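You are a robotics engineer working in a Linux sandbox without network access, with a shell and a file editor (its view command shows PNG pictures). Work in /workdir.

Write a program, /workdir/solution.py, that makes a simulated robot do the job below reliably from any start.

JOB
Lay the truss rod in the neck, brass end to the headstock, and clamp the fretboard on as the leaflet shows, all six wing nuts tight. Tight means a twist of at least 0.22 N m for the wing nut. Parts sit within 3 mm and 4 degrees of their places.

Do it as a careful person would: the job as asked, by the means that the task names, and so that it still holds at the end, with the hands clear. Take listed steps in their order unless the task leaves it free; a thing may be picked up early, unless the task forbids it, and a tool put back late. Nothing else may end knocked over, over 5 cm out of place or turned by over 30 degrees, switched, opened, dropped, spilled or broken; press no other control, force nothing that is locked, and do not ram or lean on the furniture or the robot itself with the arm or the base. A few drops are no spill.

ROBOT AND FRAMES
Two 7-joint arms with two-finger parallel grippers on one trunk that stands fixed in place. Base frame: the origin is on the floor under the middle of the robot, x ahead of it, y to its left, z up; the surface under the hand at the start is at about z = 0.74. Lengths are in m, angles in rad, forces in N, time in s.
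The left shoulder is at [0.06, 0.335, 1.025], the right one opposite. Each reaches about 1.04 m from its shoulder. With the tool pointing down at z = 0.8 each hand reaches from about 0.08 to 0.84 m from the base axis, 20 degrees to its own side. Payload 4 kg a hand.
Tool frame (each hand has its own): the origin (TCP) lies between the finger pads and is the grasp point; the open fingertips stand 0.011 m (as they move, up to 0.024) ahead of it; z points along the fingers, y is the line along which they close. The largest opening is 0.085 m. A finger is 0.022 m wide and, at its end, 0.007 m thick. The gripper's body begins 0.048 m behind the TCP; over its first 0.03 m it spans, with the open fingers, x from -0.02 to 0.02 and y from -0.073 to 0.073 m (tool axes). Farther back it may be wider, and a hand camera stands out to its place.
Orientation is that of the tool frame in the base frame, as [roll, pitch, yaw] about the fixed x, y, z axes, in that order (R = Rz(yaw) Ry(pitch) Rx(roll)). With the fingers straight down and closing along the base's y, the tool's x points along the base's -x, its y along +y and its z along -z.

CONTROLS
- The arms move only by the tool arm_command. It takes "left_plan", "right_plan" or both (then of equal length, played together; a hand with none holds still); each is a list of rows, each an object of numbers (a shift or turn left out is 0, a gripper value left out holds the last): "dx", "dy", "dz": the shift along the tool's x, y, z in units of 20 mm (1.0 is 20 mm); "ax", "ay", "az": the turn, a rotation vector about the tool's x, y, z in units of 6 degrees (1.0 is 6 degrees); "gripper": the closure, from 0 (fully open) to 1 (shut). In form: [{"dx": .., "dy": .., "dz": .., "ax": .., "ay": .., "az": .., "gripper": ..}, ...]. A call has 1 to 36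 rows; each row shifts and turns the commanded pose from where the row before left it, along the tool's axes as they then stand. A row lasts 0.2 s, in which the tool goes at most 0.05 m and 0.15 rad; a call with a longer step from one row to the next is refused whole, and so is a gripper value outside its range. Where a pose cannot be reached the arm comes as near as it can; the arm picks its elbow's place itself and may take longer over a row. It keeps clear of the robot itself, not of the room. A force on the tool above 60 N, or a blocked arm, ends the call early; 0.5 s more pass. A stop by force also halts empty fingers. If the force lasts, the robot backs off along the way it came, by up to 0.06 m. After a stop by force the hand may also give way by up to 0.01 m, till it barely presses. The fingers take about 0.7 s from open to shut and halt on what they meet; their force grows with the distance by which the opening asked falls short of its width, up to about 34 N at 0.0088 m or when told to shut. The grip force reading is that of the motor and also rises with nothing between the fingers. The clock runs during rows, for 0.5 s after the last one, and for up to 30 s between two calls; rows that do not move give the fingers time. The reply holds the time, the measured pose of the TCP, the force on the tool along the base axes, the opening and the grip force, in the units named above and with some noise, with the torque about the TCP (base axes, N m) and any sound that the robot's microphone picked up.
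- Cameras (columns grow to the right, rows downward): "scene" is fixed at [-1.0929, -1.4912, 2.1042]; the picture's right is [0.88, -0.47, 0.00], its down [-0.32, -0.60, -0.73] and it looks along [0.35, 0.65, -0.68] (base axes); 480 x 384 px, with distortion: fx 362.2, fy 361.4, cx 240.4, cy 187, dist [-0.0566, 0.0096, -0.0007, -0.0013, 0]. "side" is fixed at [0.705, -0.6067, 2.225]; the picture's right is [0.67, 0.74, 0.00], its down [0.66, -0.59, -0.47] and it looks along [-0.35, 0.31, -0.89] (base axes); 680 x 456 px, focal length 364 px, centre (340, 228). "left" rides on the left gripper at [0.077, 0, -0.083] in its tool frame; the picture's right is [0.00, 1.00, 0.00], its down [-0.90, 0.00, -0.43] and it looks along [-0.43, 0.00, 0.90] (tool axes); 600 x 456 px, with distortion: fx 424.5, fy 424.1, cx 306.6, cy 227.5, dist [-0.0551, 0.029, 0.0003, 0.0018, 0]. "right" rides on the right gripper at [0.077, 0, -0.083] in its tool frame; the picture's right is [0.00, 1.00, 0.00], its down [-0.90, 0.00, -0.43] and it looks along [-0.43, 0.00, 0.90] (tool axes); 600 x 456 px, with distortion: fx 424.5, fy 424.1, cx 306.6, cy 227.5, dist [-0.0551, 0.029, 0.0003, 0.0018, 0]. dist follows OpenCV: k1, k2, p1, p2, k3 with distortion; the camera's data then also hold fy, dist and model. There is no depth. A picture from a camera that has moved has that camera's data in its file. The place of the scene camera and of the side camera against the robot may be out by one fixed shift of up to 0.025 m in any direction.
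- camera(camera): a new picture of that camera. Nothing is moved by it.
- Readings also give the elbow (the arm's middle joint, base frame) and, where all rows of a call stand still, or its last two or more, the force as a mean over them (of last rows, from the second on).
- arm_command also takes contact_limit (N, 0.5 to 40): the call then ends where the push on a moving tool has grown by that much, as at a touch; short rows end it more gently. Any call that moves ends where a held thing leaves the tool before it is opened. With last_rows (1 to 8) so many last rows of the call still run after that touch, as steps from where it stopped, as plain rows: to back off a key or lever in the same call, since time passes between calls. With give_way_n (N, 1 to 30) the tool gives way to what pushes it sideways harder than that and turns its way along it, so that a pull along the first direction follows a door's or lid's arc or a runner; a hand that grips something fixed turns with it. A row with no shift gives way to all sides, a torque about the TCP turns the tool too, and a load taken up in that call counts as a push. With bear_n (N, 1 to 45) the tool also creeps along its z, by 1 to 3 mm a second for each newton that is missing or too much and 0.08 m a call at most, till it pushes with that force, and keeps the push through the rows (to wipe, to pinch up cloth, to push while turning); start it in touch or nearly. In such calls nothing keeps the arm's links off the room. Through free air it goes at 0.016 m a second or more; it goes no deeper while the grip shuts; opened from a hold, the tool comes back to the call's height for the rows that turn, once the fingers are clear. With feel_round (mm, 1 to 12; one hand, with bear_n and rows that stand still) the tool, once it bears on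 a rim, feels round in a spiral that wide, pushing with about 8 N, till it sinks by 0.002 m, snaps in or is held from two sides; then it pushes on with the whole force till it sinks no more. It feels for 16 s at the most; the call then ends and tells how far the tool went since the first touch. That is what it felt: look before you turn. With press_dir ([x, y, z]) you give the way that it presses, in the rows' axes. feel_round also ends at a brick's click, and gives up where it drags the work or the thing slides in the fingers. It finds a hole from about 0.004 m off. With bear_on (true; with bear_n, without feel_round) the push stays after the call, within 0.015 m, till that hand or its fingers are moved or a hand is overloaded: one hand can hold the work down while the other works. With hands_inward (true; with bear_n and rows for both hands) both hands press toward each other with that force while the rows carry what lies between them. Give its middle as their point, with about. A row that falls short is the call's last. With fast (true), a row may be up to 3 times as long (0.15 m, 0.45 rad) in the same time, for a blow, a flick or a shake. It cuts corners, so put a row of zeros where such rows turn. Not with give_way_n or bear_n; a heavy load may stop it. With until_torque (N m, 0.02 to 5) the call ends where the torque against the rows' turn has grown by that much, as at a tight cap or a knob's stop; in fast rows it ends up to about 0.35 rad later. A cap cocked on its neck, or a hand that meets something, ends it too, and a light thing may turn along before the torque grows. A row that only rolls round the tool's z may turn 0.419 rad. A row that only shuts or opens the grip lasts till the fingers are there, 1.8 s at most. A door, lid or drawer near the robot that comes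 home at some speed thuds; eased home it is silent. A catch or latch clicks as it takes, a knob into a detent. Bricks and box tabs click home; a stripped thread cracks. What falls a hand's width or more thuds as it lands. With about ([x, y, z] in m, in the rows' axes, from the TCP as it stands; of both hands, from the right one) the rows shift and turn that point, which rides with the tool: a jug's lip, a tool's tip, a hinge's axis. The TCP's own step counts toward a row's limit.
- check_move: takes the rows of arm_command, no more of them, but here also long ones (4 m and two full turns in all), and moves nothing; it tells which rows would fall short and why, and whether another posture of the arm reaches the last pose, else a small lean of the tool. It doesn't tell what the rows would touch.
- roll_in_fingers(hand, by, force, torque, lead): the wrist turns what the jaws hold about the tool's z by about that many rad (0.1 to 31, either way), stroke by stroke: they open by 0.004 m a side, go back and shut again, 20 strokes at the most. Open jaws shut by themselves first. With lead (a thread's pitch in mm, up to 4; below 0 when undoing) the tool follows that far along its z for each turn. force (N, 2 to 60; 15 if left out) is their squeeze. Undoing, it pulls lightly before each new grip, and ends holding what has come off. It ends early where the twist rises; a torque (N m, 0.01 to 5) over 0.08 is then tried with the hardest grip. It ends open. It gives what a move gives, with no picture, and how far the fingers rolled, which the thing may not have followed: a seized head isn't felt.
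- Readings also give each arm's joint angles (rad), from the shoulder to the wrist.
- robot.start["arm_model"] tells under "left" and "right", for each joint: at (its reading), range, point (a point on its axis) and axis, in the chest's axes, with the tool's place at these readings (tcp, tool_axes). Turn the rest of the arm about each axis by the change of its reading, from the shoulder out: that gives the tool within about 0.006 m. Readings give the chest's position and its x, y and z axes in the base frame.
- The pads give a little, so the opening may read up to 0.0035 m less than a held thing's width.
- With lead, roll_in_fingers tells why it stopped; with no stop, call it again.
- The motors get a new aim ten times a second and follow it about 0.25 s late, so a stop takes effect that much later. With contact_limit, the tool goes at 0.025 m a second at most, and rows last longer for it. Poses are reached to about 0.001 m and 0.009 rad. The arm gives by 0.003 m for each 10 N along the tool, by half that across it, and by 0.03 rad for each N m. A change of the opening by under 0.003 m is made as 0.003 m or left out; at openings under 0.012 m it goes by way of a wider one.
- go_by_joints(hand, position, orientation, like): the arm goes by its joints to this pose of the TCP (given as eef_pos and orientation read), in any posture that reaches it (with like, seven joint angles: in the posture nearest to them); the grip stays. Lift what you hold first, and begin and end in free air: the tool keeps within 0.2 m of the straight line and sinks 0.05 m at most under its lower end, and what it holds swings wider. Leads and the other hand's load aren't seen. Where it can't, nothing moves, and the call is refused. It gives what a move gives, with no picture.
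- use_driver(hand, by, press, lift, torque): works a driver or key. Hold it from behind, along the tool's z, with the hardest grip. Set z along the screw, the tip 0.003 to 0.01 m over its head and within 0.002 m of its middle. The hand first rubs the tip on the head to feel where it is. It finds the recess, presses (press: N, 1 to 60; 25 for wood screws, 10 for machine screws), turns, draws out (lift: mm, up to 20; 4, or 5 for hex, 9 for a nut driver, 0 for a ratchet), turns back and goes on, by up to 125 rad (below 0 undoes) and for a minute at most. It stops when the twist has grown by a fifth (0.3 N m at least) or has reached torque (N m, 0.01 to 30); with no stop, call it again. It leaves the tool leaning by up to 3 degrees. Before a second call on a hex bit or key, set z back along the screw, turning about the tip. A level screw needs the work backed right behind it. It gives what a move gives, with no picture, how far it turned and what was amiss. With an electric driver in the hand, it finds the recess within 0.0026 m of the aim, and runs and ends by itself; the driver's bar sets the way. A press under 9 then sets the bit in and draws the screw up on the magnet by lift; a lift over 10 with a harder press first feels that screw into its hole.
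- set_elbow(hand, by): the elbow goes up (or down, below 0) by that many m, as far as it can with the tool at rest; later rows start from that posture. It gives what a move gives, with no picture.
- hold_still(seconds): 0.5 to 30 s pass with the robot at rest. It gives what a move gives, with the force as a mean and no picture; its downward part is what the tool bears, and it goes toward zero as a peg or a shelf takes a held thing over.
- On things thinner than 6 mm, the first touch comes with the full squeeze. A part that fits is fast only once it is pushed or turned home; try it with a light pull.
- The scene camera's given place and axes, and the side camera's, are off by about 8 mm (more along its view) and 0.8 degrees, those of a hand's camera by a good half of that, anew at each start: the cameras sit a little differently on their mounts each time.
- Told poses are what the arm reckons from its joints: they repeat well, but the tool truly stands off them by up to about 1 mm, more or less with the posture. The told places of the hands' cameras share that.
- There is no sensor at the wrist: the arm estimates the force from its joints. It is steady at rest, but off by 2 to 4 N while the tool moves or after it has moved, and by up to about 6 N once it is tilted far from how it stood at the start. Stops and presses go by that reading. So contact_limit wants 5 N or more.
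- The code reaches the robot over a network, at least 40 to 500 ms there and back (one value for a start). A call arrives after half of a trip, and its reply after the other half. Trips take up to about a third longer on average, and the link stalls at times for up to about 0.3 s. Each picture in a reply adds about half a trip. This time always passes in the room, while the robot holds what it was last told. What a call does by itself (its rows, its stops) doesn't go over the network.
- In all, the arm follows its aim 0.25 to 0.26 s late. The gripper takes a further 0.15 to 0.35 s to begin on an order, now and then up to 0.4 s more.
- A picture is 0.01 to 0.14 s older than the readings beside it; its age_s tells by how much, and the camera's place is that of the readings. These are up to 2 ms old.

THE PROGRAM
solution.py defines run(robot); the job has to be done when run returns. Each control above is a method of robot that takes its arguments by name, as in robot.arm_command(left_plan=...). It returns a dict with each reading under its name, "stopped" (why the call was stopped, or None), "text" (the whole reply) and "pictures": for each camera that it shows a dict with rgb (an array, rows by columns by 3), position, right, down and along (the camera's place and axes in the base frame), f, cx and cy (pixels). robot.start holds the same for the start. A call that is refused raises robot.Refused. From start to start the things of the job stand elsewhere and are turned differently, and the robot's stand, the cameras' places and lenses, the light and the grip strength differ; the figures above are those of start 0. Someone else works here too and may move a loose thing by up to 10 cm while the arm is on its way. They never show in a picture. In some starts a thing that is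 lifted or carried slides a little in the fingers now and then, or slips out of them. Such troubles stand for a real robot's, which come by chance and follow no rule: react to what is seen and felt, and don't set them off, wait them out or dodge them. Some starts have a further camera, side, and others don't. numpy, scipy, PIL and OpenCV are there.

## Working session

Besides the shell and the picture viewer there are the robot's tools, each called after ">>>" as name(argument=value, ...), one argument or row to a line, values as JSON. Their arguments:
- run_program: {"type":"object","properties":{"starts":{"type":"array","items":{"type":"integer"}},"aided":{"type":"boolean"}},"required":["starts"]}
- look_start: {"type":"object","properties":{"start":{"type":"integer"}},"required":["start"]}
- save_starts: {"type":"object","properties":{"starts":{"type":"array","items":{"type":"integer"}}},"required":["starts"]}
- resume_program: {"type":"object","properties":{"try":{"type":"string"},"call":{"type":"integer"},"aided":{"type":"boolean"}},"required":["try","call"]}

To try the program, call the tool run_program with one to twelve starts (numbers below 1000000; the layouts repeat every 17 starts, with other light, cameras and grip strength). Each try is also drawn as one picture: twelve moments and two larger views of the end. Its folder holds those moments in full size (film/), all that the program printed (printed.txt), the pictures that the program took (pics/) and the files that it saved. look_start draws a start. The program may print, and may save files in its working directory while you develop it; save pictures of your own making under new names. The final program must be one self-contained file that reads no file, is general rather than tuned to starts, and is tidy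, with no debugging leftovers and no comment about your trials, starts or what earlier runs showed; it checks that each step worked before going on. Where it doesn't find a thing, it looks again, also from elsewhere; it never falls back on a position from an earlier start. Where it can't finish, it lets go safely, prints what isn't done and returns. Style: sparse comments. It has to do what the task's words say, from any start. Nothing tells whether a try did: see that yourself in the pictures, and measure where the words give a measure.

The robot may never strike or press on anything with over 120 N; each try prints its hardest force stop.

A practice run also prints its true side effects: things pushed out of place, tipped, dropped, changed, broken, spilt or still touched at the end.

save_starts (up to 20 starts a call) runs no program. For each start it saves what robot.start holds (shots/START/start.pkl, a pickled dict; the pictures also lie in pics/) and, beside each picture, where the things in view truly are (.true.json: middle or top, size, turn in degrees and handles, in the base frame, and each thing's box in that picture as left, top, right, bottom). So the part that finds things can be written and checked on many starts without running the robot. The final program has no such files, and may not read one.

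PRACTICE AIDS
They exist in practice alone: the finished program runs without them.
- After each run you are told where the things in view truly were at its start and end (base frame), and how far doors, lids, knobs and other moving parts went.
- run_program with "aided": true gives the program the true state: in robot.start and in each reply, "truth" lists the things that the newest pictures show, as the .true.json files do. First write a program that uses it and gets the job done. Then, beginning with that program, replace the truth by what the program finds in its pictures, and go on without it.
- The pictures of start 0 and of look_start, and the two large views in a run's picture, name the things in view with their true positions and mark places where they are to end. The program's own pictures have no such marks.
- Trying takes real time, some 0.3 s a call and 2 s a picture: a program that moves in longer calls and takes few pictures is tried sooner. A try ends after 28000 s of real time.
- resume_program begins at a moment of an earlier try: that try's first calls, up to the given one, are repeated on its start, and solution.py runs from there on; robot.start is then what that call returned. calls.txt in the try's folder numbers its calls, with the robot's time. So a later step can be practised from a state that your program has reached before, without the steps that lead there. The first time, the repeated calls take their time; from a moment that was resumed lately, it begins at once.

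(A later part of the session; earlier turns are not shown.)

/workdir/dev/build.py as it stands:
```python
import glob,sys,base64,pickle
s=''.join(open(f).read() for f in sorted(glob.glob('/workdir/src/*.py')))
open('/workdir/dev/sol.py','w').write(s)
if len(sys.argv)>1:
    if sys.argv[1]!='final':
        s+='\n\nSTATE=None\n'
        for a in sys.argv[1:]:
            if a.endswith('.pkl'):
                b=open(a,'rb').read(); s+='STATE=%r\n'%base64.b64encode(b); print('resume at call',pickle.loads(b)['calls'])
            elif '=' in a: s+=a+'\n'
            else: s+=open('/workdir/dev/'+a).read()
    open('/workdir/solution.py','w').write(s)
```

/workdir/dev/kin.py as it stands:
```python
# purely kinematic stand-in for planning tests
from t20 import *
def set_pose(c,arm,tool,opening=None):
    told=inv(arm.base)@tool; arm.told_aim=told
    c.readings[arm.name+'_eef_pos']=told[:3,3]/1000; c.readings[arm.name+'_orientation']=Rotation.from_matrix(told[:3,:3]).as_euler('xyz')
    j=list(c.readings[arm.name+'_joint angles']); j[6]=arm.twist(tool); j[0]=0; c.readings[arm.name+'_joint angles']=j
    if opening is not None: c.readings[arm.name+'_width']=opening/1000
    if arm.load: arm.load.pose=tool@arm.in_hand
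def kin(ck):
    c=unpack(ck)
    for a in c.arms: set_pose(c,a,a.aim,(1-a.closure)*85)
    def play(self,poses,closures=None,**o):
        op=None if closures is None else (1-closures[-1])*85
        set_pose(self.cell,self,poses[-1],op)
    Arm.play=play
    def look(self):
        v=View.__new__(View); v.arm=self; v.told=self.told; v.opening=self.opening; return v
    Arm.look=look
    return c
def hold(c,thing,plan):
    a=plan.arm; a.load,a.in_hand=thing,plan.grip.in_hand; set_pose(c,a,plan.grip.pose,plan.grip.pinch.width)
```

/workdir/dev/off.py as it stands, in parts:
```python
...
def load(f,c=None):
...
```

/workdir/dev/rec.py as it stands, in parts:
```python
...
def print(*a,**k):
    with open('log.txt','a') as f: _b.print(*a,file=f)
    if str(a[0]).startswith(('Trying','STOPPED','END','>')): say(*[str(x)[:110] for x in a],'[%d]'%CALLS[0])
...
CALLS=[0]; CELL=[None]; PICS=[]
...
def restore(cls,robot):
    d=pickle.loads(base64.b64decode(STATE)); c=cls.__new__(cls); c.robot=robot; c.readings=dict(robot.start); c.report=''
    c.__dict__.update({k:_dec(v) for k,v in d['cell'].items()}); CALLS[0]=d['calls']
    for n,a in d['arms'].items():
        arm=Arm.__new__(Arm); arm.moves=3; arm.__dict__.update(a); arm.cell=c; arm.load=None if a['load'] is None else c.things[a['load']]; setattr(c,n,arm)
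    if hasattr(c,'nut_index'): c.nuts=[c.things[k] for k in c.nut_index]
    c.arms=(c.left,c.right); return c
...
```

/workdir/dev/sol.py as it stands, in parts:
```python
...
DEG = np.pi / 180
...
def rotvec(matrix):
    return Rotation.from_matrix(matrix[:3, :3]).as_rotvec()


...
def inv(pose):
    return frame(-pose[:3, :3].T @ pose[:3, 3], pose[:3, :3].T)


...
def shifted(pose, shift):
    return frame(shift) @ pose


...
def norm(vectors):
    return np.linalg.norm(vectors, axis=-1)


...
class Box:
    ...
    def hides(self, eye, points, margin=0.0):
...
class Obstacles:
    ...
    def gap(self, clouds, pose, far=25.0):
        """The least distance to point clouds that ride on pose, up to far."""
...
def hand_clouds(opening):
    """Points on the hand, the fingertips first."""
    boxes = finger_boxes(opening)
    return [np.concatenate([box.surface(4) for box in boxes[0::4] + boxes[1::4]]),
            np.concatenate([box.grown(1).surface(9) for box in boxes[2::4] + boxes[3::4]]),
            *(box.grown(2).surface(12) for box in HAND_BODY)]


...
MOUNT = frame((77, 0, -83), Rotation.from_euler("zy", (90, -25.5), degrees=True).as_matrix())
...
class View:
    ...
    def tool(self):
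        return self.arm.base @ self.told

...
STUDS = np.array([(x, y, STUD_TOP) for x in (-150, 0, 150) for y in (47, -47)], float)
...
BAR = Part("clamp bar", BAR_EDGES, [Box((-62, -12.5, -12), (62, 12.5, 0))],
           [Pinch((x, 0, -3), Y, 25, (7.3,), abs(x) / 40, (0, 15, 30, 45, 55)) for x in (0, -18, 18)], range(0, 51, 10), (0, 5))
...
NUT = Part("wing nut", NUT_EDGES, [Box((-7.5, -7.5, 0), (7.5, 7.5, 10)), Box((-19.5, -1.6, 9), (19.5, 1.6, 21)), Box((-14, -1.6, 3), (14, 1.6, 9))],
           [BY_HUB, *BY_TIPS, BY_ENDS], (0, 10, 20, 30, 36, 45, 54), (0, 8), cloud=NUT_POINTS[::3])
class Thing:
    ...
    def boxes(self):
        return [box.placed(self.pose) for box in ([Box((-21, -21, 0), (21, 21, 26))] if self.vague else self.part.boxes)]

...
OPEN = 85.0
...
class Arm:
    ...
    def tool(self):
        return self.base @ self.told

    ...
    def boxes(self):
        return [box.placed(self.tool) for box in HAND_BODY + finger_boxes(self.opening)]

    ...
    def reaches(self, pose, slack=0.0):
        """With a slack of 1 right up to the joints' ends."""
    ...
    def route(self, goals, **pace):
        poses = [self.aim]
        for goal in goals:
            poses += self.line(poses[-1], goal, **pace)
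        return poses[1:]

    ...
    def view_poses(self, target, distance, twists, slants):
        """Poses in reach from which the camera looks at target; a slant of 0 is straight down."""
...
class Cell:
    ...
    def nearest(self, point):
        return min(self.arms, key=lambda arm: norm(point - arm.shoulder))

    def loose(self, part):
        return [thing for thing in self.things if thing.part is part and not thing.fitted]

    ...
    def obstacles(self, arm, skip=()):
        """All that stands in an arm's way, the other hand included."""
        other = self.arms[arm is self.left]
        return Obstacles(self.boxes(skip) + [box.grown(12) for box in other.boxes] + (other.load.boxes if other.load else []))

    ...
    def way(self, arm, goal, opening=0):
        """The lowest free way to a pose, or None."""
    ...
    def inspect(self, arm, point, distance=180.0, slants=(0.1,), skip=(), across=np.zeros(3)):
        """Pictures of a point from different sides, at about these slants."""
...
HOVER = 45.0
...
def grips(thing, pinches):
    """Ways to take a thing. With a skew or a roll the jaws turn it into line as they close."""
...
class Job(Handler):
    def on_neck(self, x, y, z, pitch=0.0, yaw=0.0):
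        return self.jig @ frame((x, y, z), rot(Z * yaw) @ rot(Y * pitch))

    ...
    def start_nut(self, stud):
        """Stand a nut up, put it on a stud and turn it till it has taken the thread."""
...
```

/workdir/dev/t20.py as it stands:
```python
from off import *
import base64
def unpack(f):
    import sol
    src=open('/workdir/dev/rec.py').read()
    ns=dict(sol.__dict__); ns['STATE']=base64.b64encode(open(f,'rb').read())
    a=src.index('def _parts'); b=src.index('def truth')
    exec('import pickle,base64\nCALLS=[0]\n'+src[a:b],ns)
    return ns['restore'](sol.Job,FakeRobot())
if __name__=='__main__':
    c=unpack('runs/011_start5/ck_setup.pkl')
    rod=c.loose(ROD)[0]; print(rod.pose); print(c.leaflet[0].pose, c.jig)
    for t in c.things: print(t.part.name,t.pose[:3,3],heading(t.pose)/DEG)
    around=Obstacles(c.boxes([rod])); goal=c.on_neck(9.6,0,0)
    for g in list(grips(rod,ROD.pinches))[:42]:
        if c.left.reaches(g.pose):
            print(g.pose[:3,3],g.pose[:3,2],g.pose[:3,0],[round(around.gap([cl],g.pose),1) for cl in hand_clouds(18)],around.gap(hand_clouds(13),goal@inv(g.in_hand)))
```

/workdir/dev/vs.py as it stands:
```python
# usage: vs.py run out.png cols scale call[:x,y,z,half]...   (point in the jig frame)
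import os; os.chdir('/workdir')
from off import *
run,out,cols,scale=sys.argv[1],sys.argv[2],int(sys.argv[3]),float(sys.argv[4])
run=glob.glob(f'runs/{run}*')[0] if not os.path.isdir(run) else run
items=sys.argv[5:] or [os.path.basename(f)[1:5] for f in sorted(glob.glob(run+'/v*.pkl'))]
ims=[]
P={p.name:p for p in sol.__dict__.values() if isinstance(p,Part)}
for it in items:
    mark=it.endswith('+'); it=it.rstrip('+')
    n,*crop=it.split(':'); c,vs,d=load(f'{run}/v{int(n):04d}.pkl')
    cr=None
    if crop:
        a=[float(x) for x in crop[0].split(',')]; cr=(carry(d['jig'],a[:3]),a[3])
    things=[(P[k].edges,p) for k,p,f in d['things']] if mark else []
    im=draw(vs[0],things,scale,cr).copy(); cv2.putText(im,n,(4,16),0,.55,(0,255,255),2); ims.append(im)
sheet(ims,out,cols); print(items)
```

```bash
cd /workdir; for s in 19 21 26 27 28; do echo "== $s"; grep -m2 -B3 'rows' runs/037_start$s/log.txt | sed 's/np.float64//g' | cut -c1-250; done; grep -A14 Traceback runs/037_start18/log.txt | tail -8; grep -h stopped: runs/037_start19/log.txt | cut -c1-200
```

```text
== 19
     got width 38.0
  [307] take wing nut [397.43   4.1  740.22] yaw 63.6 tilt 0.0 right: width 17 open 29 lean 0 twist 0.3 stretch 481 cost 0.6 -> goal lean 0 twist 0.1
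     got width 16.8
   [315] left rows 38 {} -> [ 428.86  -46.7  1005.21] lean 0 miss [-0.11 61.82  1.23 -8.25 33.87 17.85] joints [ 1.15  0.6   0.66  1.26  2.78 -1.4  -0.92] elbow [0.16 0.11 1.37] F [-0.7  1.3  1.1]
Trying again: the left hand was stopped on its way: the arm fell short.
   [317] right rows 20 {} -> [526.01 -57.76 886.73] lean 0 miss [127.8  -60.63  91.98  -0.19   0.11  65.61] joints [ 0.34  0.71 -0.34  1.39  0.25  1.08  1.54] elbow [ 0.32 -0.24  1.34] F [ 0.7  0.4 -0.7]
== 21
     got width 38.1
  [304] take wing nut [398.44   0.15 739.92] yaw -26.3 tilt 0.0 right: width 17 open 29 lean 0 twist 1.9 stretch 479 cost 0.8 -> goal lean 0 twist 0.0
     got width 16.8
   [312] left rows 37 {} -> [ 430.09  -29.52 1002.58] lean 0 miss [-0.03 38.48 -1.3  -8.06 33.53 11.84] joints [ 0.82  0.53  0.09  1.29 -0.04  1.33  2.06] elbow [0.21 0.18 1.39] F [1.1 0.4 1. ]
Trying again: the left hand was stopped on its way: the arm fell short.
   [314] right rows 11 {} -> [530.46 -29.19 888.51] lean 0 miss [131.81 -28.82  93.38   0.05  -0.2   13.22] joints [ 0.34  0.77 -0.44  1.31  0.33  1.13  2.11] elbow [ 0.34 -0.24  1.33] F [ 1.  -1.5 -0.5]
== 26
## step 5 put call 182 t=432
  [184] take clamp bar [ 751.78 -197.49  751.81] yaw 90.8 tilt 0.0 right: width 25 open 37 lean 0 twist 1.4 stretch 707 cost 1.0 -> goal lean 0 twist -0.2
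     got width 24.8
   [191] left rows 35 {} -> [ 457.05 -156.84  977.97] lean 24 miss [-3.5  76.73  0.45 -8.33  3.56 18.65] joints [1.13 0.63 0.17 1.27 0.26 0.99 1.77] elbow [0.17 0.11 1.36] F [-0.3 -0.7 -1.3]
Trying again: the left hand was stopped on its way: the arm fell short.
  [209] take clamp bar [ 769.22 -392.09  751.46] yaw 99.5 tilt 0.0 right: width 25 open 37 lean 0 twist -1.3 stretch 713 cost 1.1 -> goal lean 0 twist -0.2
     got width 24.8
   [216] left rows 35 {} -> [ 458.15 -167.84  978.47] lean 24 miss [-2.11 65.07  0.88 -6.85  3.05 16.11] joints [1.09 0.66 0.08 1.23 0.33 1.03 1.77] elbow [0.18 0.1  1.36] F [-2.5  1.5 -2.8]
== 27
  [214] take clamp bar [ 548.02 -503.79  751.89] yaw 167.7 tilt 0.0 right: width 25 open 37 lean 0 twist 0.1 stretch 519 cost 1.0 -> goal lean 0 twist -0.8
     got width 24.8
   measure clamp bar 2 views [(0.74), (0.74)] slid 1.2 [ 0.14  0.58 -0.95  0.02  0.02 -0.11]
   [228] left rows 33 {} -> [415.45 566.23 976.18] lean 2 miss [-14.55   6.23 -13.82  -1.83  -0.23   1.66] joints [ 0.2   0.63  1.32  1.68 -0.64  1.37  0.71] elbow [0.31 0.29 1.36] F [ 0.3 -1.2 -0.1]
== 28
## step 3 put call 107 t=236
  [110] take fretboard [691.27 345.24 762.96] yaw 92.9 tilt 0.0 left: width 50 open 60 lean 0 twist 1.5 stretch 635 cost 0.8 -> goal lean 0 twist 1.1
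     got width 49.9
   [117] right rows 15 {} -> [ 513.34 -270.45  926.97] lean 11 miss [ -49.8  -169.4    34.88   -4.47   -5.97   13.09] joints [ 0.73  1.26  1.89  1.62  1.87 -2.05 -3.06] elbow [ 0.37 -0.07  1.15] F [-0.8 -1.3  1.1]
Trying again: the right hand was stopped on its way: the arm fell short.
  [136] take fretboard [690.29 344.6  762.97] yaw 92.8 tilt 0.0 left: width 50 open 60 lean 0 twist 1.5 stretch 634 cost 0.8 -> goal lean 0 twist 1.1
     got width 49.9
   [143] right rows 15 {} -> [ 514.14 -271.65  927.07] lean 11 miss [ -51.33 -170.39   34.94   -4.53   -5.88   13.47] joints [ 0.73  1.26  1.89  1.61  1.87 -2.05 -3.06] elbow [ 0.37 -0.07  1.15] F [ 0.4 -0.9  0.3]
    return step()
  File "solution.py", line 1523, in start_nut
    self.locate(nut)
    ~~~~~~~~~~~^^^^^
  File "solution.py", line 1320, in locate
    pose, share = fit_nut(views, point, self.level, self.leaflet)
                  ~~~~~~~^^^^^^^^^^^^^^^^^^^^^^^^^^^^^^^^^^^^^^^^
  File "solution.py", line 788, in fit_nut
   [318] stopped: stopped in row 9 (left hand): the arm was blocked (hand on the other arm); the commanded pose is now the measured one
```

```bash
cd /workdir && for s in 18 19 20 21 22 23 24 25 26 27 28 29; do grep -h measure runs/037_start$s/log.txt | sed 's/np.float64//g' | awk -v s=$s '{for(i=1;i<=NF;i++) if($i=="slid" && $(i+1)>2.2) print s,$0}' | cut -c1-150; done; grep -h measure runs/037*/log.txt | wc -l; for s in 20 22 24 29; do echo "== $s"; grep -B4 -A5 'stopped:.*held thing' runs/037_start$s/log.txt | sed 's/np.float64//g' | cut -c1-190; done; grep -h -E 'check|felt|SOUND' runs/037*/log.txt | sed 's/np.float64//g' | awk '/felt|SOUND/ || $(NF-6)>2 || $(NF-7)>2' | cut -c1-150 | head -30
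```

```text
19    measure clamp bar 2 views [(0.66), (0.66)] slid 2.5 [-1.21  0.14 -1.39 -0.07  0.98  0.24]
20    measure pin 2 views [(0.83), (0.78)] slid 2.3 [ 1.2   0.1  -1.88 -0.01 -1.55 -0.  ]
20    measure fretboard 3 views [(0.22), (0.81)] slid 10.5 [3.15 0.12 5.76 0.02 1.01 0.05]
23    measure wing nut 1 views [(0.33), (0.75)] slid 3.7 [-0.33 -0.42  3.47  0.01  0.62  0.  ]
25    measure pin 2 views [(0.67), (0.92)] slid 3.6 [ 3.42 -0.   -0.35  0.01 -6.81  0.  ]
26    measure pin 2 views [(0.92), (0.92)] slid 2.5 [ 1.7   0.13 -1.67 -0.01 -2.3  -0.  ]
26    measure fretboard 3 views [(0.22), (0.99)] slid 12.7 [ 5.83 -0.21  2.96  0.02  1.95  0.12]
26    measure clamp bar 2 views [(0.66), (0.66)] slid 3.3 [ 2.86 -0.23  1.04  0.11 -0.41 -0.18]
112
== 20
## step 0 lay_rod call 36 t=80
  [38] take truss rod [752.53 327.04 748.4 ] yaw 89.8 tilt 0.0 left: width 6 open 18 lean 0 twist 1.6 stretch 694 cost 1.0 -> goal lean 0 twist 1.2
   [43] stopped: stopped in row 5 (left hand): the held thing left the tool; the commanded pose is now the measured one
Trying again: the left hand was stopped on its way: stopped in row 5 (left hand): the held thing left the tool; the commanded pose is now the measured one.
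  [55] take truss rod [747.38 326.82 748.41] yaw 89.7 tilt 0.0 left: width 6 open 18 lean 0 twist 1.6 stretch 689 cost 0.9 -> goal lean 0 twist 1.2
     got width 5.9
   measure truss rod 3 views [(1.0), (1.0)] slid 1.5 [ 0.49  0.28 -1.18  0.01 -0.05  0.15]
   check truss rod 0.77 0.37 [ 0.   -0.11 -0.02  0.09  0.    0.03]
== 22
## step 8 start_nut call 232 t=571
  [236] take wing nut [376.9  -70.31 748.49] yaw 79.2 tilt 90.0 left: width 39 open 51 lean 0 twist -0.7 stretch 528 cost 0.6 -> goal lean 0 twist 0.9
     got width 38.7
  [251] take wing nut [393.88  84.63 748.54] yaw -0.6 tilt 90.0 right: width 38 open 50 lean 54 twist 1.2 stretch 369 cost 2.7 -> goal lean 36 twist 0.7
   [257] stopped: stopped in row 3 (right hand): the held thing left the tool; the commanded pose is now the measured one
Trying again: the right hand was stopped on its way: stopped in row 3 (right hand): the held thing left the tool; the commanded pose is now the measured one.
  [278] take wing nut [390.26  89.52 740.35] yaw 28.7 tilt 0.0 right: width 17 open 29 lean 0 twist -0.4 stretch 540 cost 0.6 -> goal lean 0 twist -0.0
     got width 16.8
   measure wing nut 1 views [(0.89), (0.85)] slid 1.0 [ 0.23 -0.2   0.49  0.    1.47  0.  ]
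   nut on stud [ 0.42 -0.17 -3.35] [-0.2 -1.1  6.5]
== 24
  [290] take wing nut [ 786.66 -313.23  748.17] yaw 160.4 tilt 90.0 right: width 18 open 30 lean 10 twist -0.4 stretch 680 cost 1.0 -> goal lean 9 twist -0.7
     got width 17.8
  [304] take wing nut [395.24 -84.01 748.22] yaw 179.2 tilt 90.0 left: width 38 open 50 lean 54 twist 1.2 stretch 376 cost 2.6 -> goal lean 36 twist 0.7
     got width 38.5
   [311] stopped: stopped in row 14 (left hand): the held thing left the tool; the commanded pose is now the measured one
Trying again: the left hand was stopped on its way: stopped in row 14 (left hand): the held thing left the tool; the commanded pose is now the measured one.
  [324] take wing nut [383.44 -15.68 751.72] yaw -109.4 tilt 120.3 left: width 39 open 51 lean 0 twist -0.5 stretch 468 cost 1.9 -> goal lean 30 twist 0.5
     got width 38.9
  [340] take wing nut [399.25 -86.31 748.18] yaw -179.2 tilt 90.0 left: width 38 open 50 lean 54 twist 1.2 stretch 374 cost 2.7 -> goal lean 36 twist 0.8
     got width 38.1
== 29
   measure pin 2 views [(0.62), (0.71)] slid 2.2 [ 1.44 -0.06 -1.59  0.    0.1  -0.  ]
   check pin 1.0 1.12 [ 0.02 -0.49 -1.   -0.03 -0.03 -0.  ]
## step 3 put call 106 t=251
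  [109] take fretboard [702.83 203.55 763.28] yaw 92.6 tilt 0.0 left: width 50 open 60 lean 0 twist 1.3 stretch 665 cost 0.8 -> goal lean 0 twist 0.9
   [114] stopped: stopped in row 5 (left hand): the held thing left the tool; the commanded pose is now the measured one
Trying again: the left hand was stopped on its way: stopped in row 5 (left hand): the held thing left the tool; the commanded pose is now the measured one.
  [126] take fretboard [703.51 203.05 762.99] yaw 93.0 tilt 0.0 left: width 50 open 60 lean 0 twist 1.3 stretch 666 cost 0.8 -> goal lean 0 twist 0.9
     got width 50.2
   measure fretboard 3 views [(0.84), (0.84)] slid 1.1 [ 0.27  0.3  -0.07  0.03  0.09  0.16]
   check fretboard 0.36 3.54 [ 0.14 -0.32  3.13 -0.09 -0.   -0.01]
   check pin 1.0 0.73 [ 0.04 -0.12 -0.72  0.05  0.01  0.  ]
   check pin 0.93 0.68 [0.01 0.1  0.67 0.02 0.01 0.  ]
   check fretboard 0.98 0.68 [ 0.14 -0.06  0.48 -0.04 -0.01 -0.  ]
   check clamp bar 1.0 1.45 [ 1.33  0.13  0.14 -0.   -0.22  0.04]
   check truss rod 0.85 1.25 [ 0.15  0.64  0.88 -0.03 -0.    0.07]
   [78] felt round: moved [ -0.7   0.9 -13.2]
   check pin 1.0 0.6 [-0.17  0.57 -0.04 -0.01 -0.    0.  ]
   check pin 0.94 1.05 [ 0.53 -0.57 -0.7  -0.01 -0.01 -0.  ]
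   check fretboard 0.97 1.65 [ 0.49 -0.43  1.02 -0.05  0.02  0.12]
   check caul 1.0 2.5 [ 0.16 -1.13 -0.79 -0.34  0.02 -0.04]
   check clamp bar 1.0 1.1 [ 0.7  -0.2  -0.76 -0.    0.06  0.08]
   check clamp bar 1.0 1.15 [ 1.    0.01 -0.3  -0.01 -0.16  0.05]
   check clamp bar 1.0 1.21 [ 0.72  0.06 -0.39  0.    0.53 -0.09]
   check truss rod 0.77 0.37 [ 0.   -0.11 -0.02  0.09  0.    0.03]
   [94] felt round: moved [ -0.3   0.9 -11.5]
   check pin 1.0 0.53 [-0.04 -0.07  0.52  0.04  0.02  0.  ]
   check pin 1.0 0.09 [0.02 0.06 0.05 0.02 0.01 0.  ]
   check fretboard 0.97 1.44 [ 0.18 -0.74  0.71 -0.12 -0.01 -0.04]
   check truss rod 0.77 0.26 [ 0.16  0.05 -0.02 -0.03 -0.   -0.02]
   check pin 1.0 0.44 [-0.02  0.06 -0.43  0.03  0.01  0.  ]
   check pin 0.93 0.68 [ 0.48 -0.42  0.22  0.02  0.02  0.  ]
   check fretboard 0.97 1.23 [ 0.9  -0.51  0.28 -0.11 -0.01 -0.02]
   check caul 0.99 0.98 [-0.22 -0.18 -0.82 -0.03  0.01  0.  ]
   check clamp bar 1.0 1.12 [ 0.86 -0.7  -0.08 -0.01  0.02 -0.01]
   check clamp bar 1.0 0.93 [ 0.81  0.43 -0.02 -0.    0.02 -0.02]
   check pin 1.0 0.45 [-0.06  0.17 -0.41 -0.06 -0.02  0.  ]
   check pin 0.83 0.49 [-0.03  0.04 -0.49 -0.06 -0.06  0.  ]
   check fretboard 0.96 1.33 [ 0.72 -0.04  0.22 -0.24 -0.01 -0.04]
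   check clamp bar 0.93 1.18 [ 0.57 -0.76  0.31 -0.   -0.24 -0.04]
   check truss rod 0.77 0.31 [ 0.02  0.14  0.2   0.02 -0.   -0.02]
```

```bash
cd /workdir && cat > dev/x2.py <<'E'
def rows_of(arm,poses):
    rows,before=[],arm.aim
    for pose in poses:
        step,before=inv(before)@pose,pose
        rows.append(dict(zip(("dx","dy","dz","ax","ay","az"),np.r_[step[:3,3]/20,rotvec(step)/(6*DEG)].tolist())))
    return rows
_move=Arm.move
N=[0]
def _move2(self,*goals,**k):
    poses=self.route(goals,step=80,turn=0.25)
    if len(poses)>5:
        t=self.cell.readings['t']; r=self.cell.robot.check_move(**{self.name+'_plan':rows_of(self,poses[:36])}); CALLS[0]+=1
        N[0]+=1
        if N[0]==1: print(list(r.keys()),{k:v for k,v in r.items() if k not in self.cell.readings})
        print('CHECK',self.name,len(poses),repr(r['text'][:420]),r.get('stopped'))
    _move(self,*goals,**k)
Arm.move=_move2
def run(robot):
    job=restore(Job,robot); job.tried=[]
    try: job.start_nut(STUDS[1])
    except Trouble as t: print('Trying',t)
E
python3 dev/build.py rec.py runs/037_start21/ck_10.pkl x2.py; ls runs/037_start29 | grep v01[3-5] | tr '\n' ' '; sed -n '/step 3/,$p' runs/037_start29/log.txt | tail -5 | cut -c1-150; sed -n 136,150p runs/037_start29/calls.txt | tr '\n' ';'
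```

```text
resume at call 271
v0134.pkl v0136.pkl v0137.pkl v0152.pkl v0154.pkl v0156.pkl v0159.pkl    check fretboard 0.36 3.54 [ 0.14 -0.32  3.13 -0.09 -0.   -0.01]
Trying again: the fretboard does not lie in its place.
Trying again: no loose fretboard is to be seen.
STOPPED no loose fretboard is to be seen 27
END t=418 calls 172
136 333.4 s camera;137 333.7 s camera;138 335.1 s arm_command;139 336.1 s arm_command;140 337.2 s arm_command;141 338.3 s arm_command;142 339.4 s arm_command;143 340.5 s arm_command;144 341.6 s arm_command;145 342.6 s arm_command;146 343.7 s arm_command;147 347.9 s arm_command;148 349.7 s arm_command;149 351.6 s arm_command;150 356.5 s arm_command;
```

>>> resume_program(
  try="037_start21",
  call=271,
)

```text
start 21: the program ran to its end; ended at 743 s after 54 calls; force stops 0; side effects: fb nut4 is still touched; picture: runs/038_start21/film.png
truly, at the start (base frame, m): blue truss rod middle [0.746, 0.335, 0.745], turned -92.0 degrees; slotted rosewood fretboard middle [0.679, 0.375, 0.76], turned -91.0 degrees; long maple caul middle [0.674, -0.137, 0.752], turned -89.0 degrees; brass locating pin middle [0.6, -0.242, 0.766], turned -90.0 degrees; brass locating pin middle [0.6, -0.298, 0.766], turned -90.0 degrees; red clamp bar middle [0.757, 0.033, 0.746], turned -178.0 degrees; red clamp bar middle [0.892, -0.2, 0.746], turned -130.0 degrees; red clamp bar middle [0.889, -0.343, 0.746], turned -117.0 degrees; wing nut middle [0.598, -0.445, 0.748], turned -92.0 degrees; wing nut middle [0.532, -0.235, 0.757], turned 3.0 degrees; wing nut middle [0.398, -0.244, 0.748], turned -75.0 degrees; wing nut middle [0.464, -0.416, 0.748], turned 0.0 degrees; wing nut middle [0.738, -0.12, 0.748], turned 106.0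 degrees; wing nut middle [0.759, -0.193, 0.748], turned 56.0 degrees; neck clamping jig middle [0.557, 0.19, 0.79], turned -90.0 degrees; wing nut board middle [0.552, -0.27, 0.75], turned -90.0 degrees
truly, at the end (base frame, m): blue truss rod middle [0.557, 0.114, 0.783], turned -90.0 degrees; slotted rosewood fretboard middle [0.557, 0.105, 0.791], turned -90.0 degrees; long maple caul middle [0.558, 0.104, 0.806], turned -90.0 degrees; brass locating pin middle [0.545, -0.09, 0.792], turned -75.0 degrees; red clamp bar middle [0.558, -0.045, 0.825], turned -90.0 degrees; red clamp bar middle [0.556, 0.105, 0.824], turned -90.0 degrees; red clamp bar middle [0.558, 0.255, 0.824], turned -90.0 degrees; wing nut middle [0.51, -0.045, 0.84], turned 99.0 degrees; wing nut middle [0.398, -0.244, 0.748], turned -75.0 degrees; wing nut middle [0.604, -0.045, 0.866], turned 176.0 degrees; wing nut middle [0.759, -0.193, 0.748], turned 56.0 degrees; wing nut board middle [0.552, -0.27, 0.75], turned -90.0 degrees; neck clamping jig middle [0.557, 0.19, 0.79], turned -90.0 degrees; leaflet middle [0.891, 0.105, 0.873], turned -90.0 degrees; fretboard rest middle [0.679, 0.375, 0.748], turned -91.0 degrees
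Trying the left hand was stopped on its way: the arm fell short [325]
```

```bash
cd /workdir && grep -v '^ ' runs/038_start21/log.txt | cut -c1-520 | (head -4; echo ...; tail -4); python3 dev/vs.py 037_start29 a.png 2 1 134 136 137 152
```

```text
['stopped', 'text', 'every row is in reach', 'pictures'] {'every row is in reach': ''}
CHECK right 10 'every row is in reach' None
CHECK right 6 'every row is in reach' None
CHECK right 10 'every row is in reach' None
...
['134', '136', '137', '152']
```

View /workdir/view/a.png

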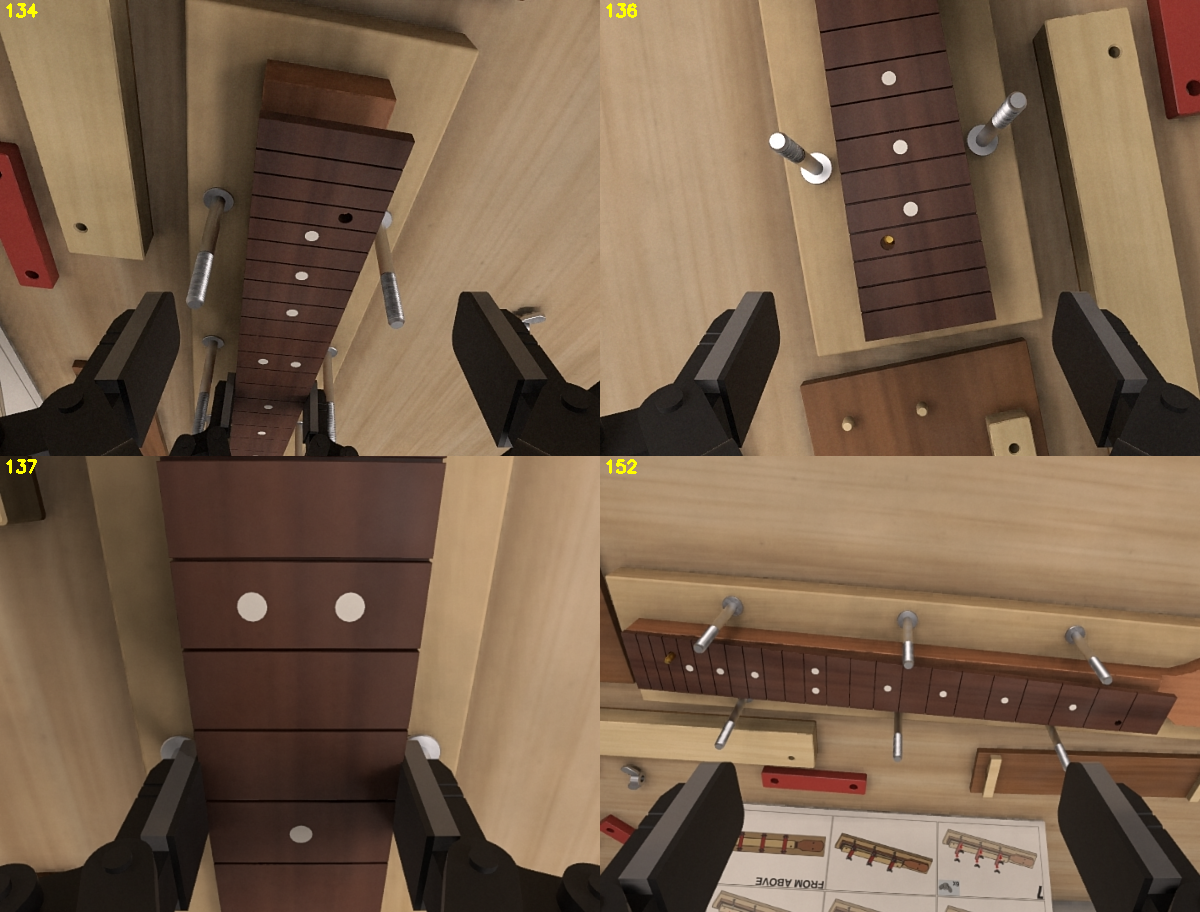

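```bash
cd /workdir && tail -6 runs/038_start21/log.txt | cut -c1-700; grep -c CHECK runs/038_start21/log.txt; python3 - <<'E'
import pickle,numpy as np
np.set_printoptions(precision=3,suppress=True)
d=pickle.load(open('/workdir/shots/0/start.pkl','rb'))
m=d['arm_model']['left']
print(m.keys() if isinstance(m,dict) else m)
for k,v in m.items(): print(k,v)
E
```

```text
CHECK right 10 'every row is in reach' None
     got width 16.8
CHECK right 8 'every row is in reach' None
CHECK left 23 'left hand would fall short: row 16, 17, 18, 19, 20, 21, 22, 23 (row 16: the arm would meet the other arm; short by 0.009 m and 0.052 rad; no clear posture reaches the last pose from here; it does with the tool turned by [-0.209, -0.035, -0.157] rad about the base axes)' None
   [325] left rows 37 {} -> [ 429.68   -1.42 1003.99] lean 0 miss [ -0.73  66.25   0.99 -10.73  32.97  20.46] joints [ 0.88  0.48  0.25  1.37 -0.12  1.31  2.01] elbow [0.19 0.18 1.4 ] F [0.1 1.5 0.8]
Trying the left hand was stopped on its way: the arm fell short
13
dict_keys(['at', 'range', 'point', 'axis', 'slides', 'tcp', 'tool_axes'])
at [0.01396, 0.38188, -0.67981, 1.49069, 0.24016, 1.35525, 2.42863]
range [[-3.05433, 3.05433], [-2.19911, 2.19911], [-3.05433, 3.05433], [0.03491, 2.53073], [-3.05433, 3.05433], [-2.04204, 2.04204], [-3.05433, 3.05433]]
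point [[0.06, 0.33, -0.1284], [0.0601, 0.3354, 0.0], [0.1386, 0.3406, 0.1952], [0.2132, 0.3346, 0.3919], [0.3637, 0.197, 0.3487], [0.442, 0.1293, 0.326], [0.4416, 0.129, 0.1585]]
axis [[0.0, 0.0, -1.0], [0.014, 0.9999, 0.0], [0.3727, -0.0052, 0.928], [0.5942, 0.7694, -0.2343], [0.7403, -0.6371, -0.2146], [0.652, 0.7583, -0.002], [-0.0019, -0.001, -1.0]]
slides [False, False, False, False, False, False, False]
tcp [0.4413, 0.1289, 0.0165]
tool_axes [[-1.0, -0.0027, 0.0019], [-0.0027, 1.0, -0.001], [-0.0019, -0.001, -1.0]]
```

```bash
cd /workdir && for s in 18 22 23 25; do echo == $s; sed -n '/step 5/,/step 8/p' runs/037_start$s/log.txt | grep -E 'take|Trying|step' | cut -c1-150; done; cat > dev/t32.py <<'E'
from kin import *
from collections import Counter
def why(c,thing,goals):
    others=c.boxes([thing]); around,with_it=Obstacles(others),Obstacles(others+thing.boxes); R=Counter()
    for g in grips(thing,thing.part.pinches):
        for arm in c.arms:
            if not arm.reaches(g.pose): R['reach']+=1; continue
            wide,shut=hand_clouds(round(g.opening)),hand_clouds(round(g.pinch.width))
            if around.gap(shut,g.pose,1)<.9 or with_it.gap(wide,g.pose,1)<.9:
                k=[i for i,b in enumerate(others+thing.boxes) if min(Obstacles([b]).gap(wide,g.pose,1),Obstacles([b]).gap(shut,g.pose,1) if i<len(others) else 1)<.9]
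                R['hit %s'%k]+=1; continue
            ways=[w for w in (-g.pose[:3,2]*HOVER,Z*HOVER) if arm.reaches(shifted(g.pose,w),.6)]
            if not ways: R['hover reach']+=1; continue
            if not [w for w in ways if all(with_it.gap(wide,shifted(g.pose,w*k/8),2)>min(.9*k,1.9) for k in range(1,9))]: R['way hit']+=1; continue
            tools=[t for goal in goals for t in [goal@inv(g.in_hand)] if arm.reaches(t) and arm.reaches(shifted(t,Z*HOVER))]
            if not tools: R['goal reach']+=1; continue
            R['ok' if any(around.gap(hand_clouds(32),t,1)>.9 for t in tools) else 'goal hit']+=1
    return dict(R.most_common(9))
for s,ck,x in ((25,'07',150),(18,'05',-150),(22,'05',-150),(23,'05',-150)):
    c=kin(f'runs/037_start{s}/ck_{ck}.pkl'); print(s,len(c.fixtures),[(t.part.name[:4],t.pose[:2,3].round(),t.vague) for t in c.things if not t.fitted])
    goals=[c.on_neck(x,0,43.5,yaw=y*DEG) for y in (90,-90)]
    b=c.loose(BAR)[0] if s==25 else min(c.loose(BAR),key=lambda t:norm(t.middle-goals[0][:3,3]))
    print(b.pose[:3,3],why(c,b,goals))
E
python3 dev/t32.py
```

```text
== 18
## step 5 put call 163 t=390
  [166] take wing nut [736.82 -60.27 748.27] yaw 80.4 tilt 79.5 right: width 18 open 30 lean 30 twist 1.1 stretch 656 cost 2.0 -> goal lean 5 twist 2.
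Trying again: the clamp bar can't be taken where it lies.
  [191] take clamp bar [ 773.39 -173.49  751.49] yaw 88.7 tilt 0.0 right: width 25 open 37 lean 10 twist 1.4 stretch 721 cost 1.5 -> goal lean 10 twis
## step 6 put call 208 t=524
Trying again: the clamp bar can't be taken where it lies.
  [222] take clamp bar [ 780.22 -377.88  751.49] yaw 74.2 tilt 0.0 right: width 25 open 37 lean 0 twist 1.4 stretch 723 cost 1.3 -> goal lean 0 twist 
## step 7 put call 239 t=613
  [242] take clamp bar [756.66  10.36 751.21] yaw 90.3 tilt 0.0 left: width 25 open 37 lean 30 twist 1.3 stretch 715 cost 2.3 -> goal lean 30 twist -0
## step 8 start_nut call 259 t=671
== 22
## step 5 put call 164 t=388
Trying again: the clamp bar can't be taken where it lies.
  [178] take clamp bar [ 812.4  -140.75  751.87] yaw 0.9 tilt 0.0 right: width 25 open 37 lean 30 twist -0.3 stretch 604 cost 2.2 -> goal lean 30 twis
## step 6 put call 195 t=470
  [198] take clamp bar [741.04   6.46 751.37] yaw 87.3 tilt 0.0 left: width 25 open 37 lean 20 twist 1.3 stretch 721 cost 1.8 -> goal lean 20 twist -0
## step 7 put call 212 t=517
  [215] take clamp bar [ 888.1  -306.18  751.46] yaw 52.9 tilt 0.0 right: width 25 open 37 lean 40 twist 1.1 stretch 716 cost 2.6 -> goal lean 40 twis
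## step 8 start_nut call 232 t=571
== 23
## step 5 put call 155 t=338
Trying again: the clamp bar can't be taken where it lies.
  [169] take clamp bar [ 737.12 -171.51  751.23] yaw 83.8 tilt 0.0 right: width 25 open 37 lean 0 twist 1.2 stretch 698 cost 0.9 -> goal lean 0 twist 
## step 6 put call 186 t=423
  [189] take clamp bar [753.09  13.68 751.25] yaw 97.7 tilt 0.0 left: width 25 open 37 lean 20 twist 1.1 stretch 711 cost 1.7 -> goal lean 20 twist -0
## step 7 put call 203 t=466
  [206] take clamp bar [ 837.8  -245.38  751.43] yaw 102.3 tilt 0.0 right: width 25 open 54 lean 30 twist -1.2 stretch 703 cost 4.1 -> goal lean 30 tw
## step 8 start_nut call 223 t=515
== 25
## step 5 put call 162 t=387
  [165] take clamp bar [751.   147.43 751.52] yaw 98.1 tilt 0.0 left: width 25 open 37 lean 0 twist 1.2 stretch 718 cost 1.1 -> goal lean 0 twist -0.5
## step 6 put call 182 t=442
  [185] take clamp bar [ 876.47 -162.31  751.7 ] yaw 12.8 tilt 0.0 right: width 25 open 37 lean 30 twist 0.0 stretch 673 cost 1.8 -> goal lean 30 twis
## step 7 put call 202 t=498
Trying again: the clamp bar can't be taken where it lies.
Trying again: the clamp bar can't be taken where it lies.
Trying again: the clamp bar can't be taken where it lies.
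STOPPED the clamp bar can't be taken where it lies 23
25 15 [('nut ', array([ 544., -156.]), False), ('clam', array([ 900., -238.]), False), ('wing', array([ 600., -301.]), True), ('wing', array([ 470., -249.]), True), ('wing', array([ 740., -217.]), False), ('wing', array([808., -72.]), True), ('wing', array([360., 127.]), True), ('wing', array([309.,  -5.]), True)]
[ 899.82 -238.37  752.11] {'reach': 3266, 'hit [0]': 197, 'goal reach': 78, 'hit [0, 39]': 7, 'hit [0, 33]': 3, 'hit [0, 33, 34, 35]': 3, 'hit [0, 33, 34]': 2, 'hit [0, 34]': 2, 'hit [39]': 2}
18 15 [('nut ', array([ 535., -256.]), False), ('clam', array([ 775., -174.]), False), ('clam', array([ 782., -378.]), False), ('clam', array([758.,  10.]), False), ('wing', array([ 516., -240.]), True), ('wing', array([ 589., -413.]), True), ('wing', array([ 389., -270.]), True), ('wing', array([ 382., -386.]), True), ('wing', array([737., -60.]), False), ('wing', array([ 922., -142.]), True)]
[758.11  10.21 751.26] {'reach': 2784, 'hit [0]': 454, 'ok': 196, 'hit [0, 2]': 29, 'hit [0, 1]': 10, 'hit [0, 7]': 10, 'hit [0, 2, 7]': 7, 'hit [0, 39]': 7, 'hit [1]': 6}
22 15 [('nut ', array([ 544., -255.]), False), ('clam', array([ 889., -307.]), False), ('clam', array([ 813., -142.]), False), ('clam', array([742.,   4.]), False), ('wing', array([ 759., -305.]), False), ('wing', array([ 571., -418.]), True), ('wing', array([ 765., -223.]), True), ('wing', array([ 397., -247.]), True), ('wing', array([387., -74.]), True), ('wing', array([ 339., -134.]), True)]
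[741.55   4.35 751.63] {'reach': 2611, 'hit [0]': 544, 'ok': 231, 'hit [0, 2]': 36, 'hit [0, 7]': 19, 'hit [0, 28]': 16, 'hit [0, 9]': 11, 'hit [0, 2, 9]': 9, 'hit [7]': 8}
23 15 [('nut ', array([ 549., -265.]), False), ('clam', array([754.,  13.]), False), ('clam', array([ 738., -172.]), False), ('clam', array([ 839., -246.]), False), ('wing', array([ 568., -397.]), True), ('wing', array([ 775., -285.]), True), ('wing', array([ 499., -394.]), True), ('wing', array([ 345., -219.]), True), ('wing', array([ 354., -154.]), True), ('wing', array([389., -81.]), True)]
[753.68  13.37 751.1 ] {'reach': 2742, 'hit [0]': 606, 'hit [0, 1]': 82, 'hit [0, 2]': 34, 'hit [0, 1, 27]': 17, 'hit [0, 27]': 16, 'hit [0, 37]': 13, 'hit [0, 2, 9]': 11, 'hit [0, 9]': 8}
```

```bash
cd /workdir && cat > dev/t33.py <<'E'
from kin import *
c=kin('runs/037_start18/ck_08.pkl')
print([(t.pose[:3,3].round(),t.vague) for t in c.loose(NUT)], c.leaflet[0].pose[:3,3])
nut=min(c.loose(NUT),key=lambda n:norm(n.middle-(919,-142,748))); point=nut.middle; arm=c.nearest(point); print(point)
poses=[p for far in (175,235,305) for p in arm.view_poses(point,far,np.arange(-2.4,2.5,.4),np.arange(-.45,1.25,.15))]
ob=c.obstacles(arm); bl=c.boxes([nut]); print(len(poses))
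from collections import Counter
print(Counter((tuple(k for k,b in enumerate(bl) if b.hides((p@MOUNT)[:3,3],point[None]+Z*8,3)[0]),ob.gap(hand_clouds(OPEN),p)>20) for p in poses))
E
python3 dev/t33.py; ls runs/037_start20 | grep -E 'v00(0|4|5)|v01[3-5]' | tr '\n' ' '; python3 dev/vs.py 037_start20 a.png 2 1 46+ 48+ 51+ 53+
```

```text
[(array([ 514., -238.,  740.]), True), (array([ 589., -413.,  740.]), True), (array([ 389., -269.,  740.]), True), (array([ 382., -385.,  740.]), True), (array([416., -70., 740.]), True), (array([394., -73., 740.]), True), (array([ 922., -142.,  740.]), True)] [932.22 121.9  840.19]
[ 921.86 -142.04  748.53]
48
Counter({((), True): 25, ((), np.False_): 18, ((1,), np.False_): 3, ((1,), True): 2})
v0003.pkl v0005.pkl v0008.pkl v0040.pkl v0045.pkl v0047.pkl v0050.pkl v0052.pkl v0055.pkl v0057.pkl v0132.pkl v0134.pkl v0135.pkl v0145.pkl v0148.pkl v0150.pkl v0153.pkl v0155.pkl v0158.pkl Traceback (most recent call last):
  File "/workdir/dev/vs.py", line 11, in <module>
    n,*crop=it.split(':'); c,vs,d=load(f'{run}/v{int(n):04d}.pkl')
                                  ~~~~^^^^^^^^^^^^^^^^^^^^^^^^^^^^
  File "/workdir/dev/off.py", line 8, in load
    d=pickle.load(open(f,'rb'))
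                  ~~~~^^^^^^^^
FileNotFoundError: [Errno 2] No such file or directory: 'runs/037_start20/v0046.pkl'
```

```bash
cd /workdir && cat >> dev/t33.py <<'E'
free=[p for p in poses if ob.gap(hand_clouds(OPEN),p)>20]
print([a.tool[:3,3] for a in c.arms],[a.reaches(a.aim,1.2) for a in c.arms], ob.gap(hand_clouds(OPEN),arm.aim))
print([c.way(arm,p,85) is not None for p in free])
for n in c.loose(NUT):
    a=c.nearest(n.middle); print(n.middle,len(c.inspect(a,n.middle,175,(0,.6),[n])))
E
python3 dev/t33.py | tail -9; python3 dev/vs.py 037_start20 a.png 2 1 45+ 47+ 50+ 52+
```

```text
[array([580.01, 261.16, 924.43]), array([ 430.  , -560.05,  989.98])] [np.True_, np.True_] 25.0
[True, True, True, True, True, True, True, True, True, True, True, True, True, True, True, True, True, True, True, True, True, True, True, True, True, True, True]
[ 514.36 -237.61  748.53] 2
[ 589.5  -412.47  748.53] 2
[ 389.34 -269.34  748.53] 2
[ 382.63 -385.29  748.53] 2
[416.12 -69.7  748.53] 0
[393.91 -73.   748.53] 0
[ 921.86 -142.04  748.53] 2
['45+', '47+', '50+', '52+']
```

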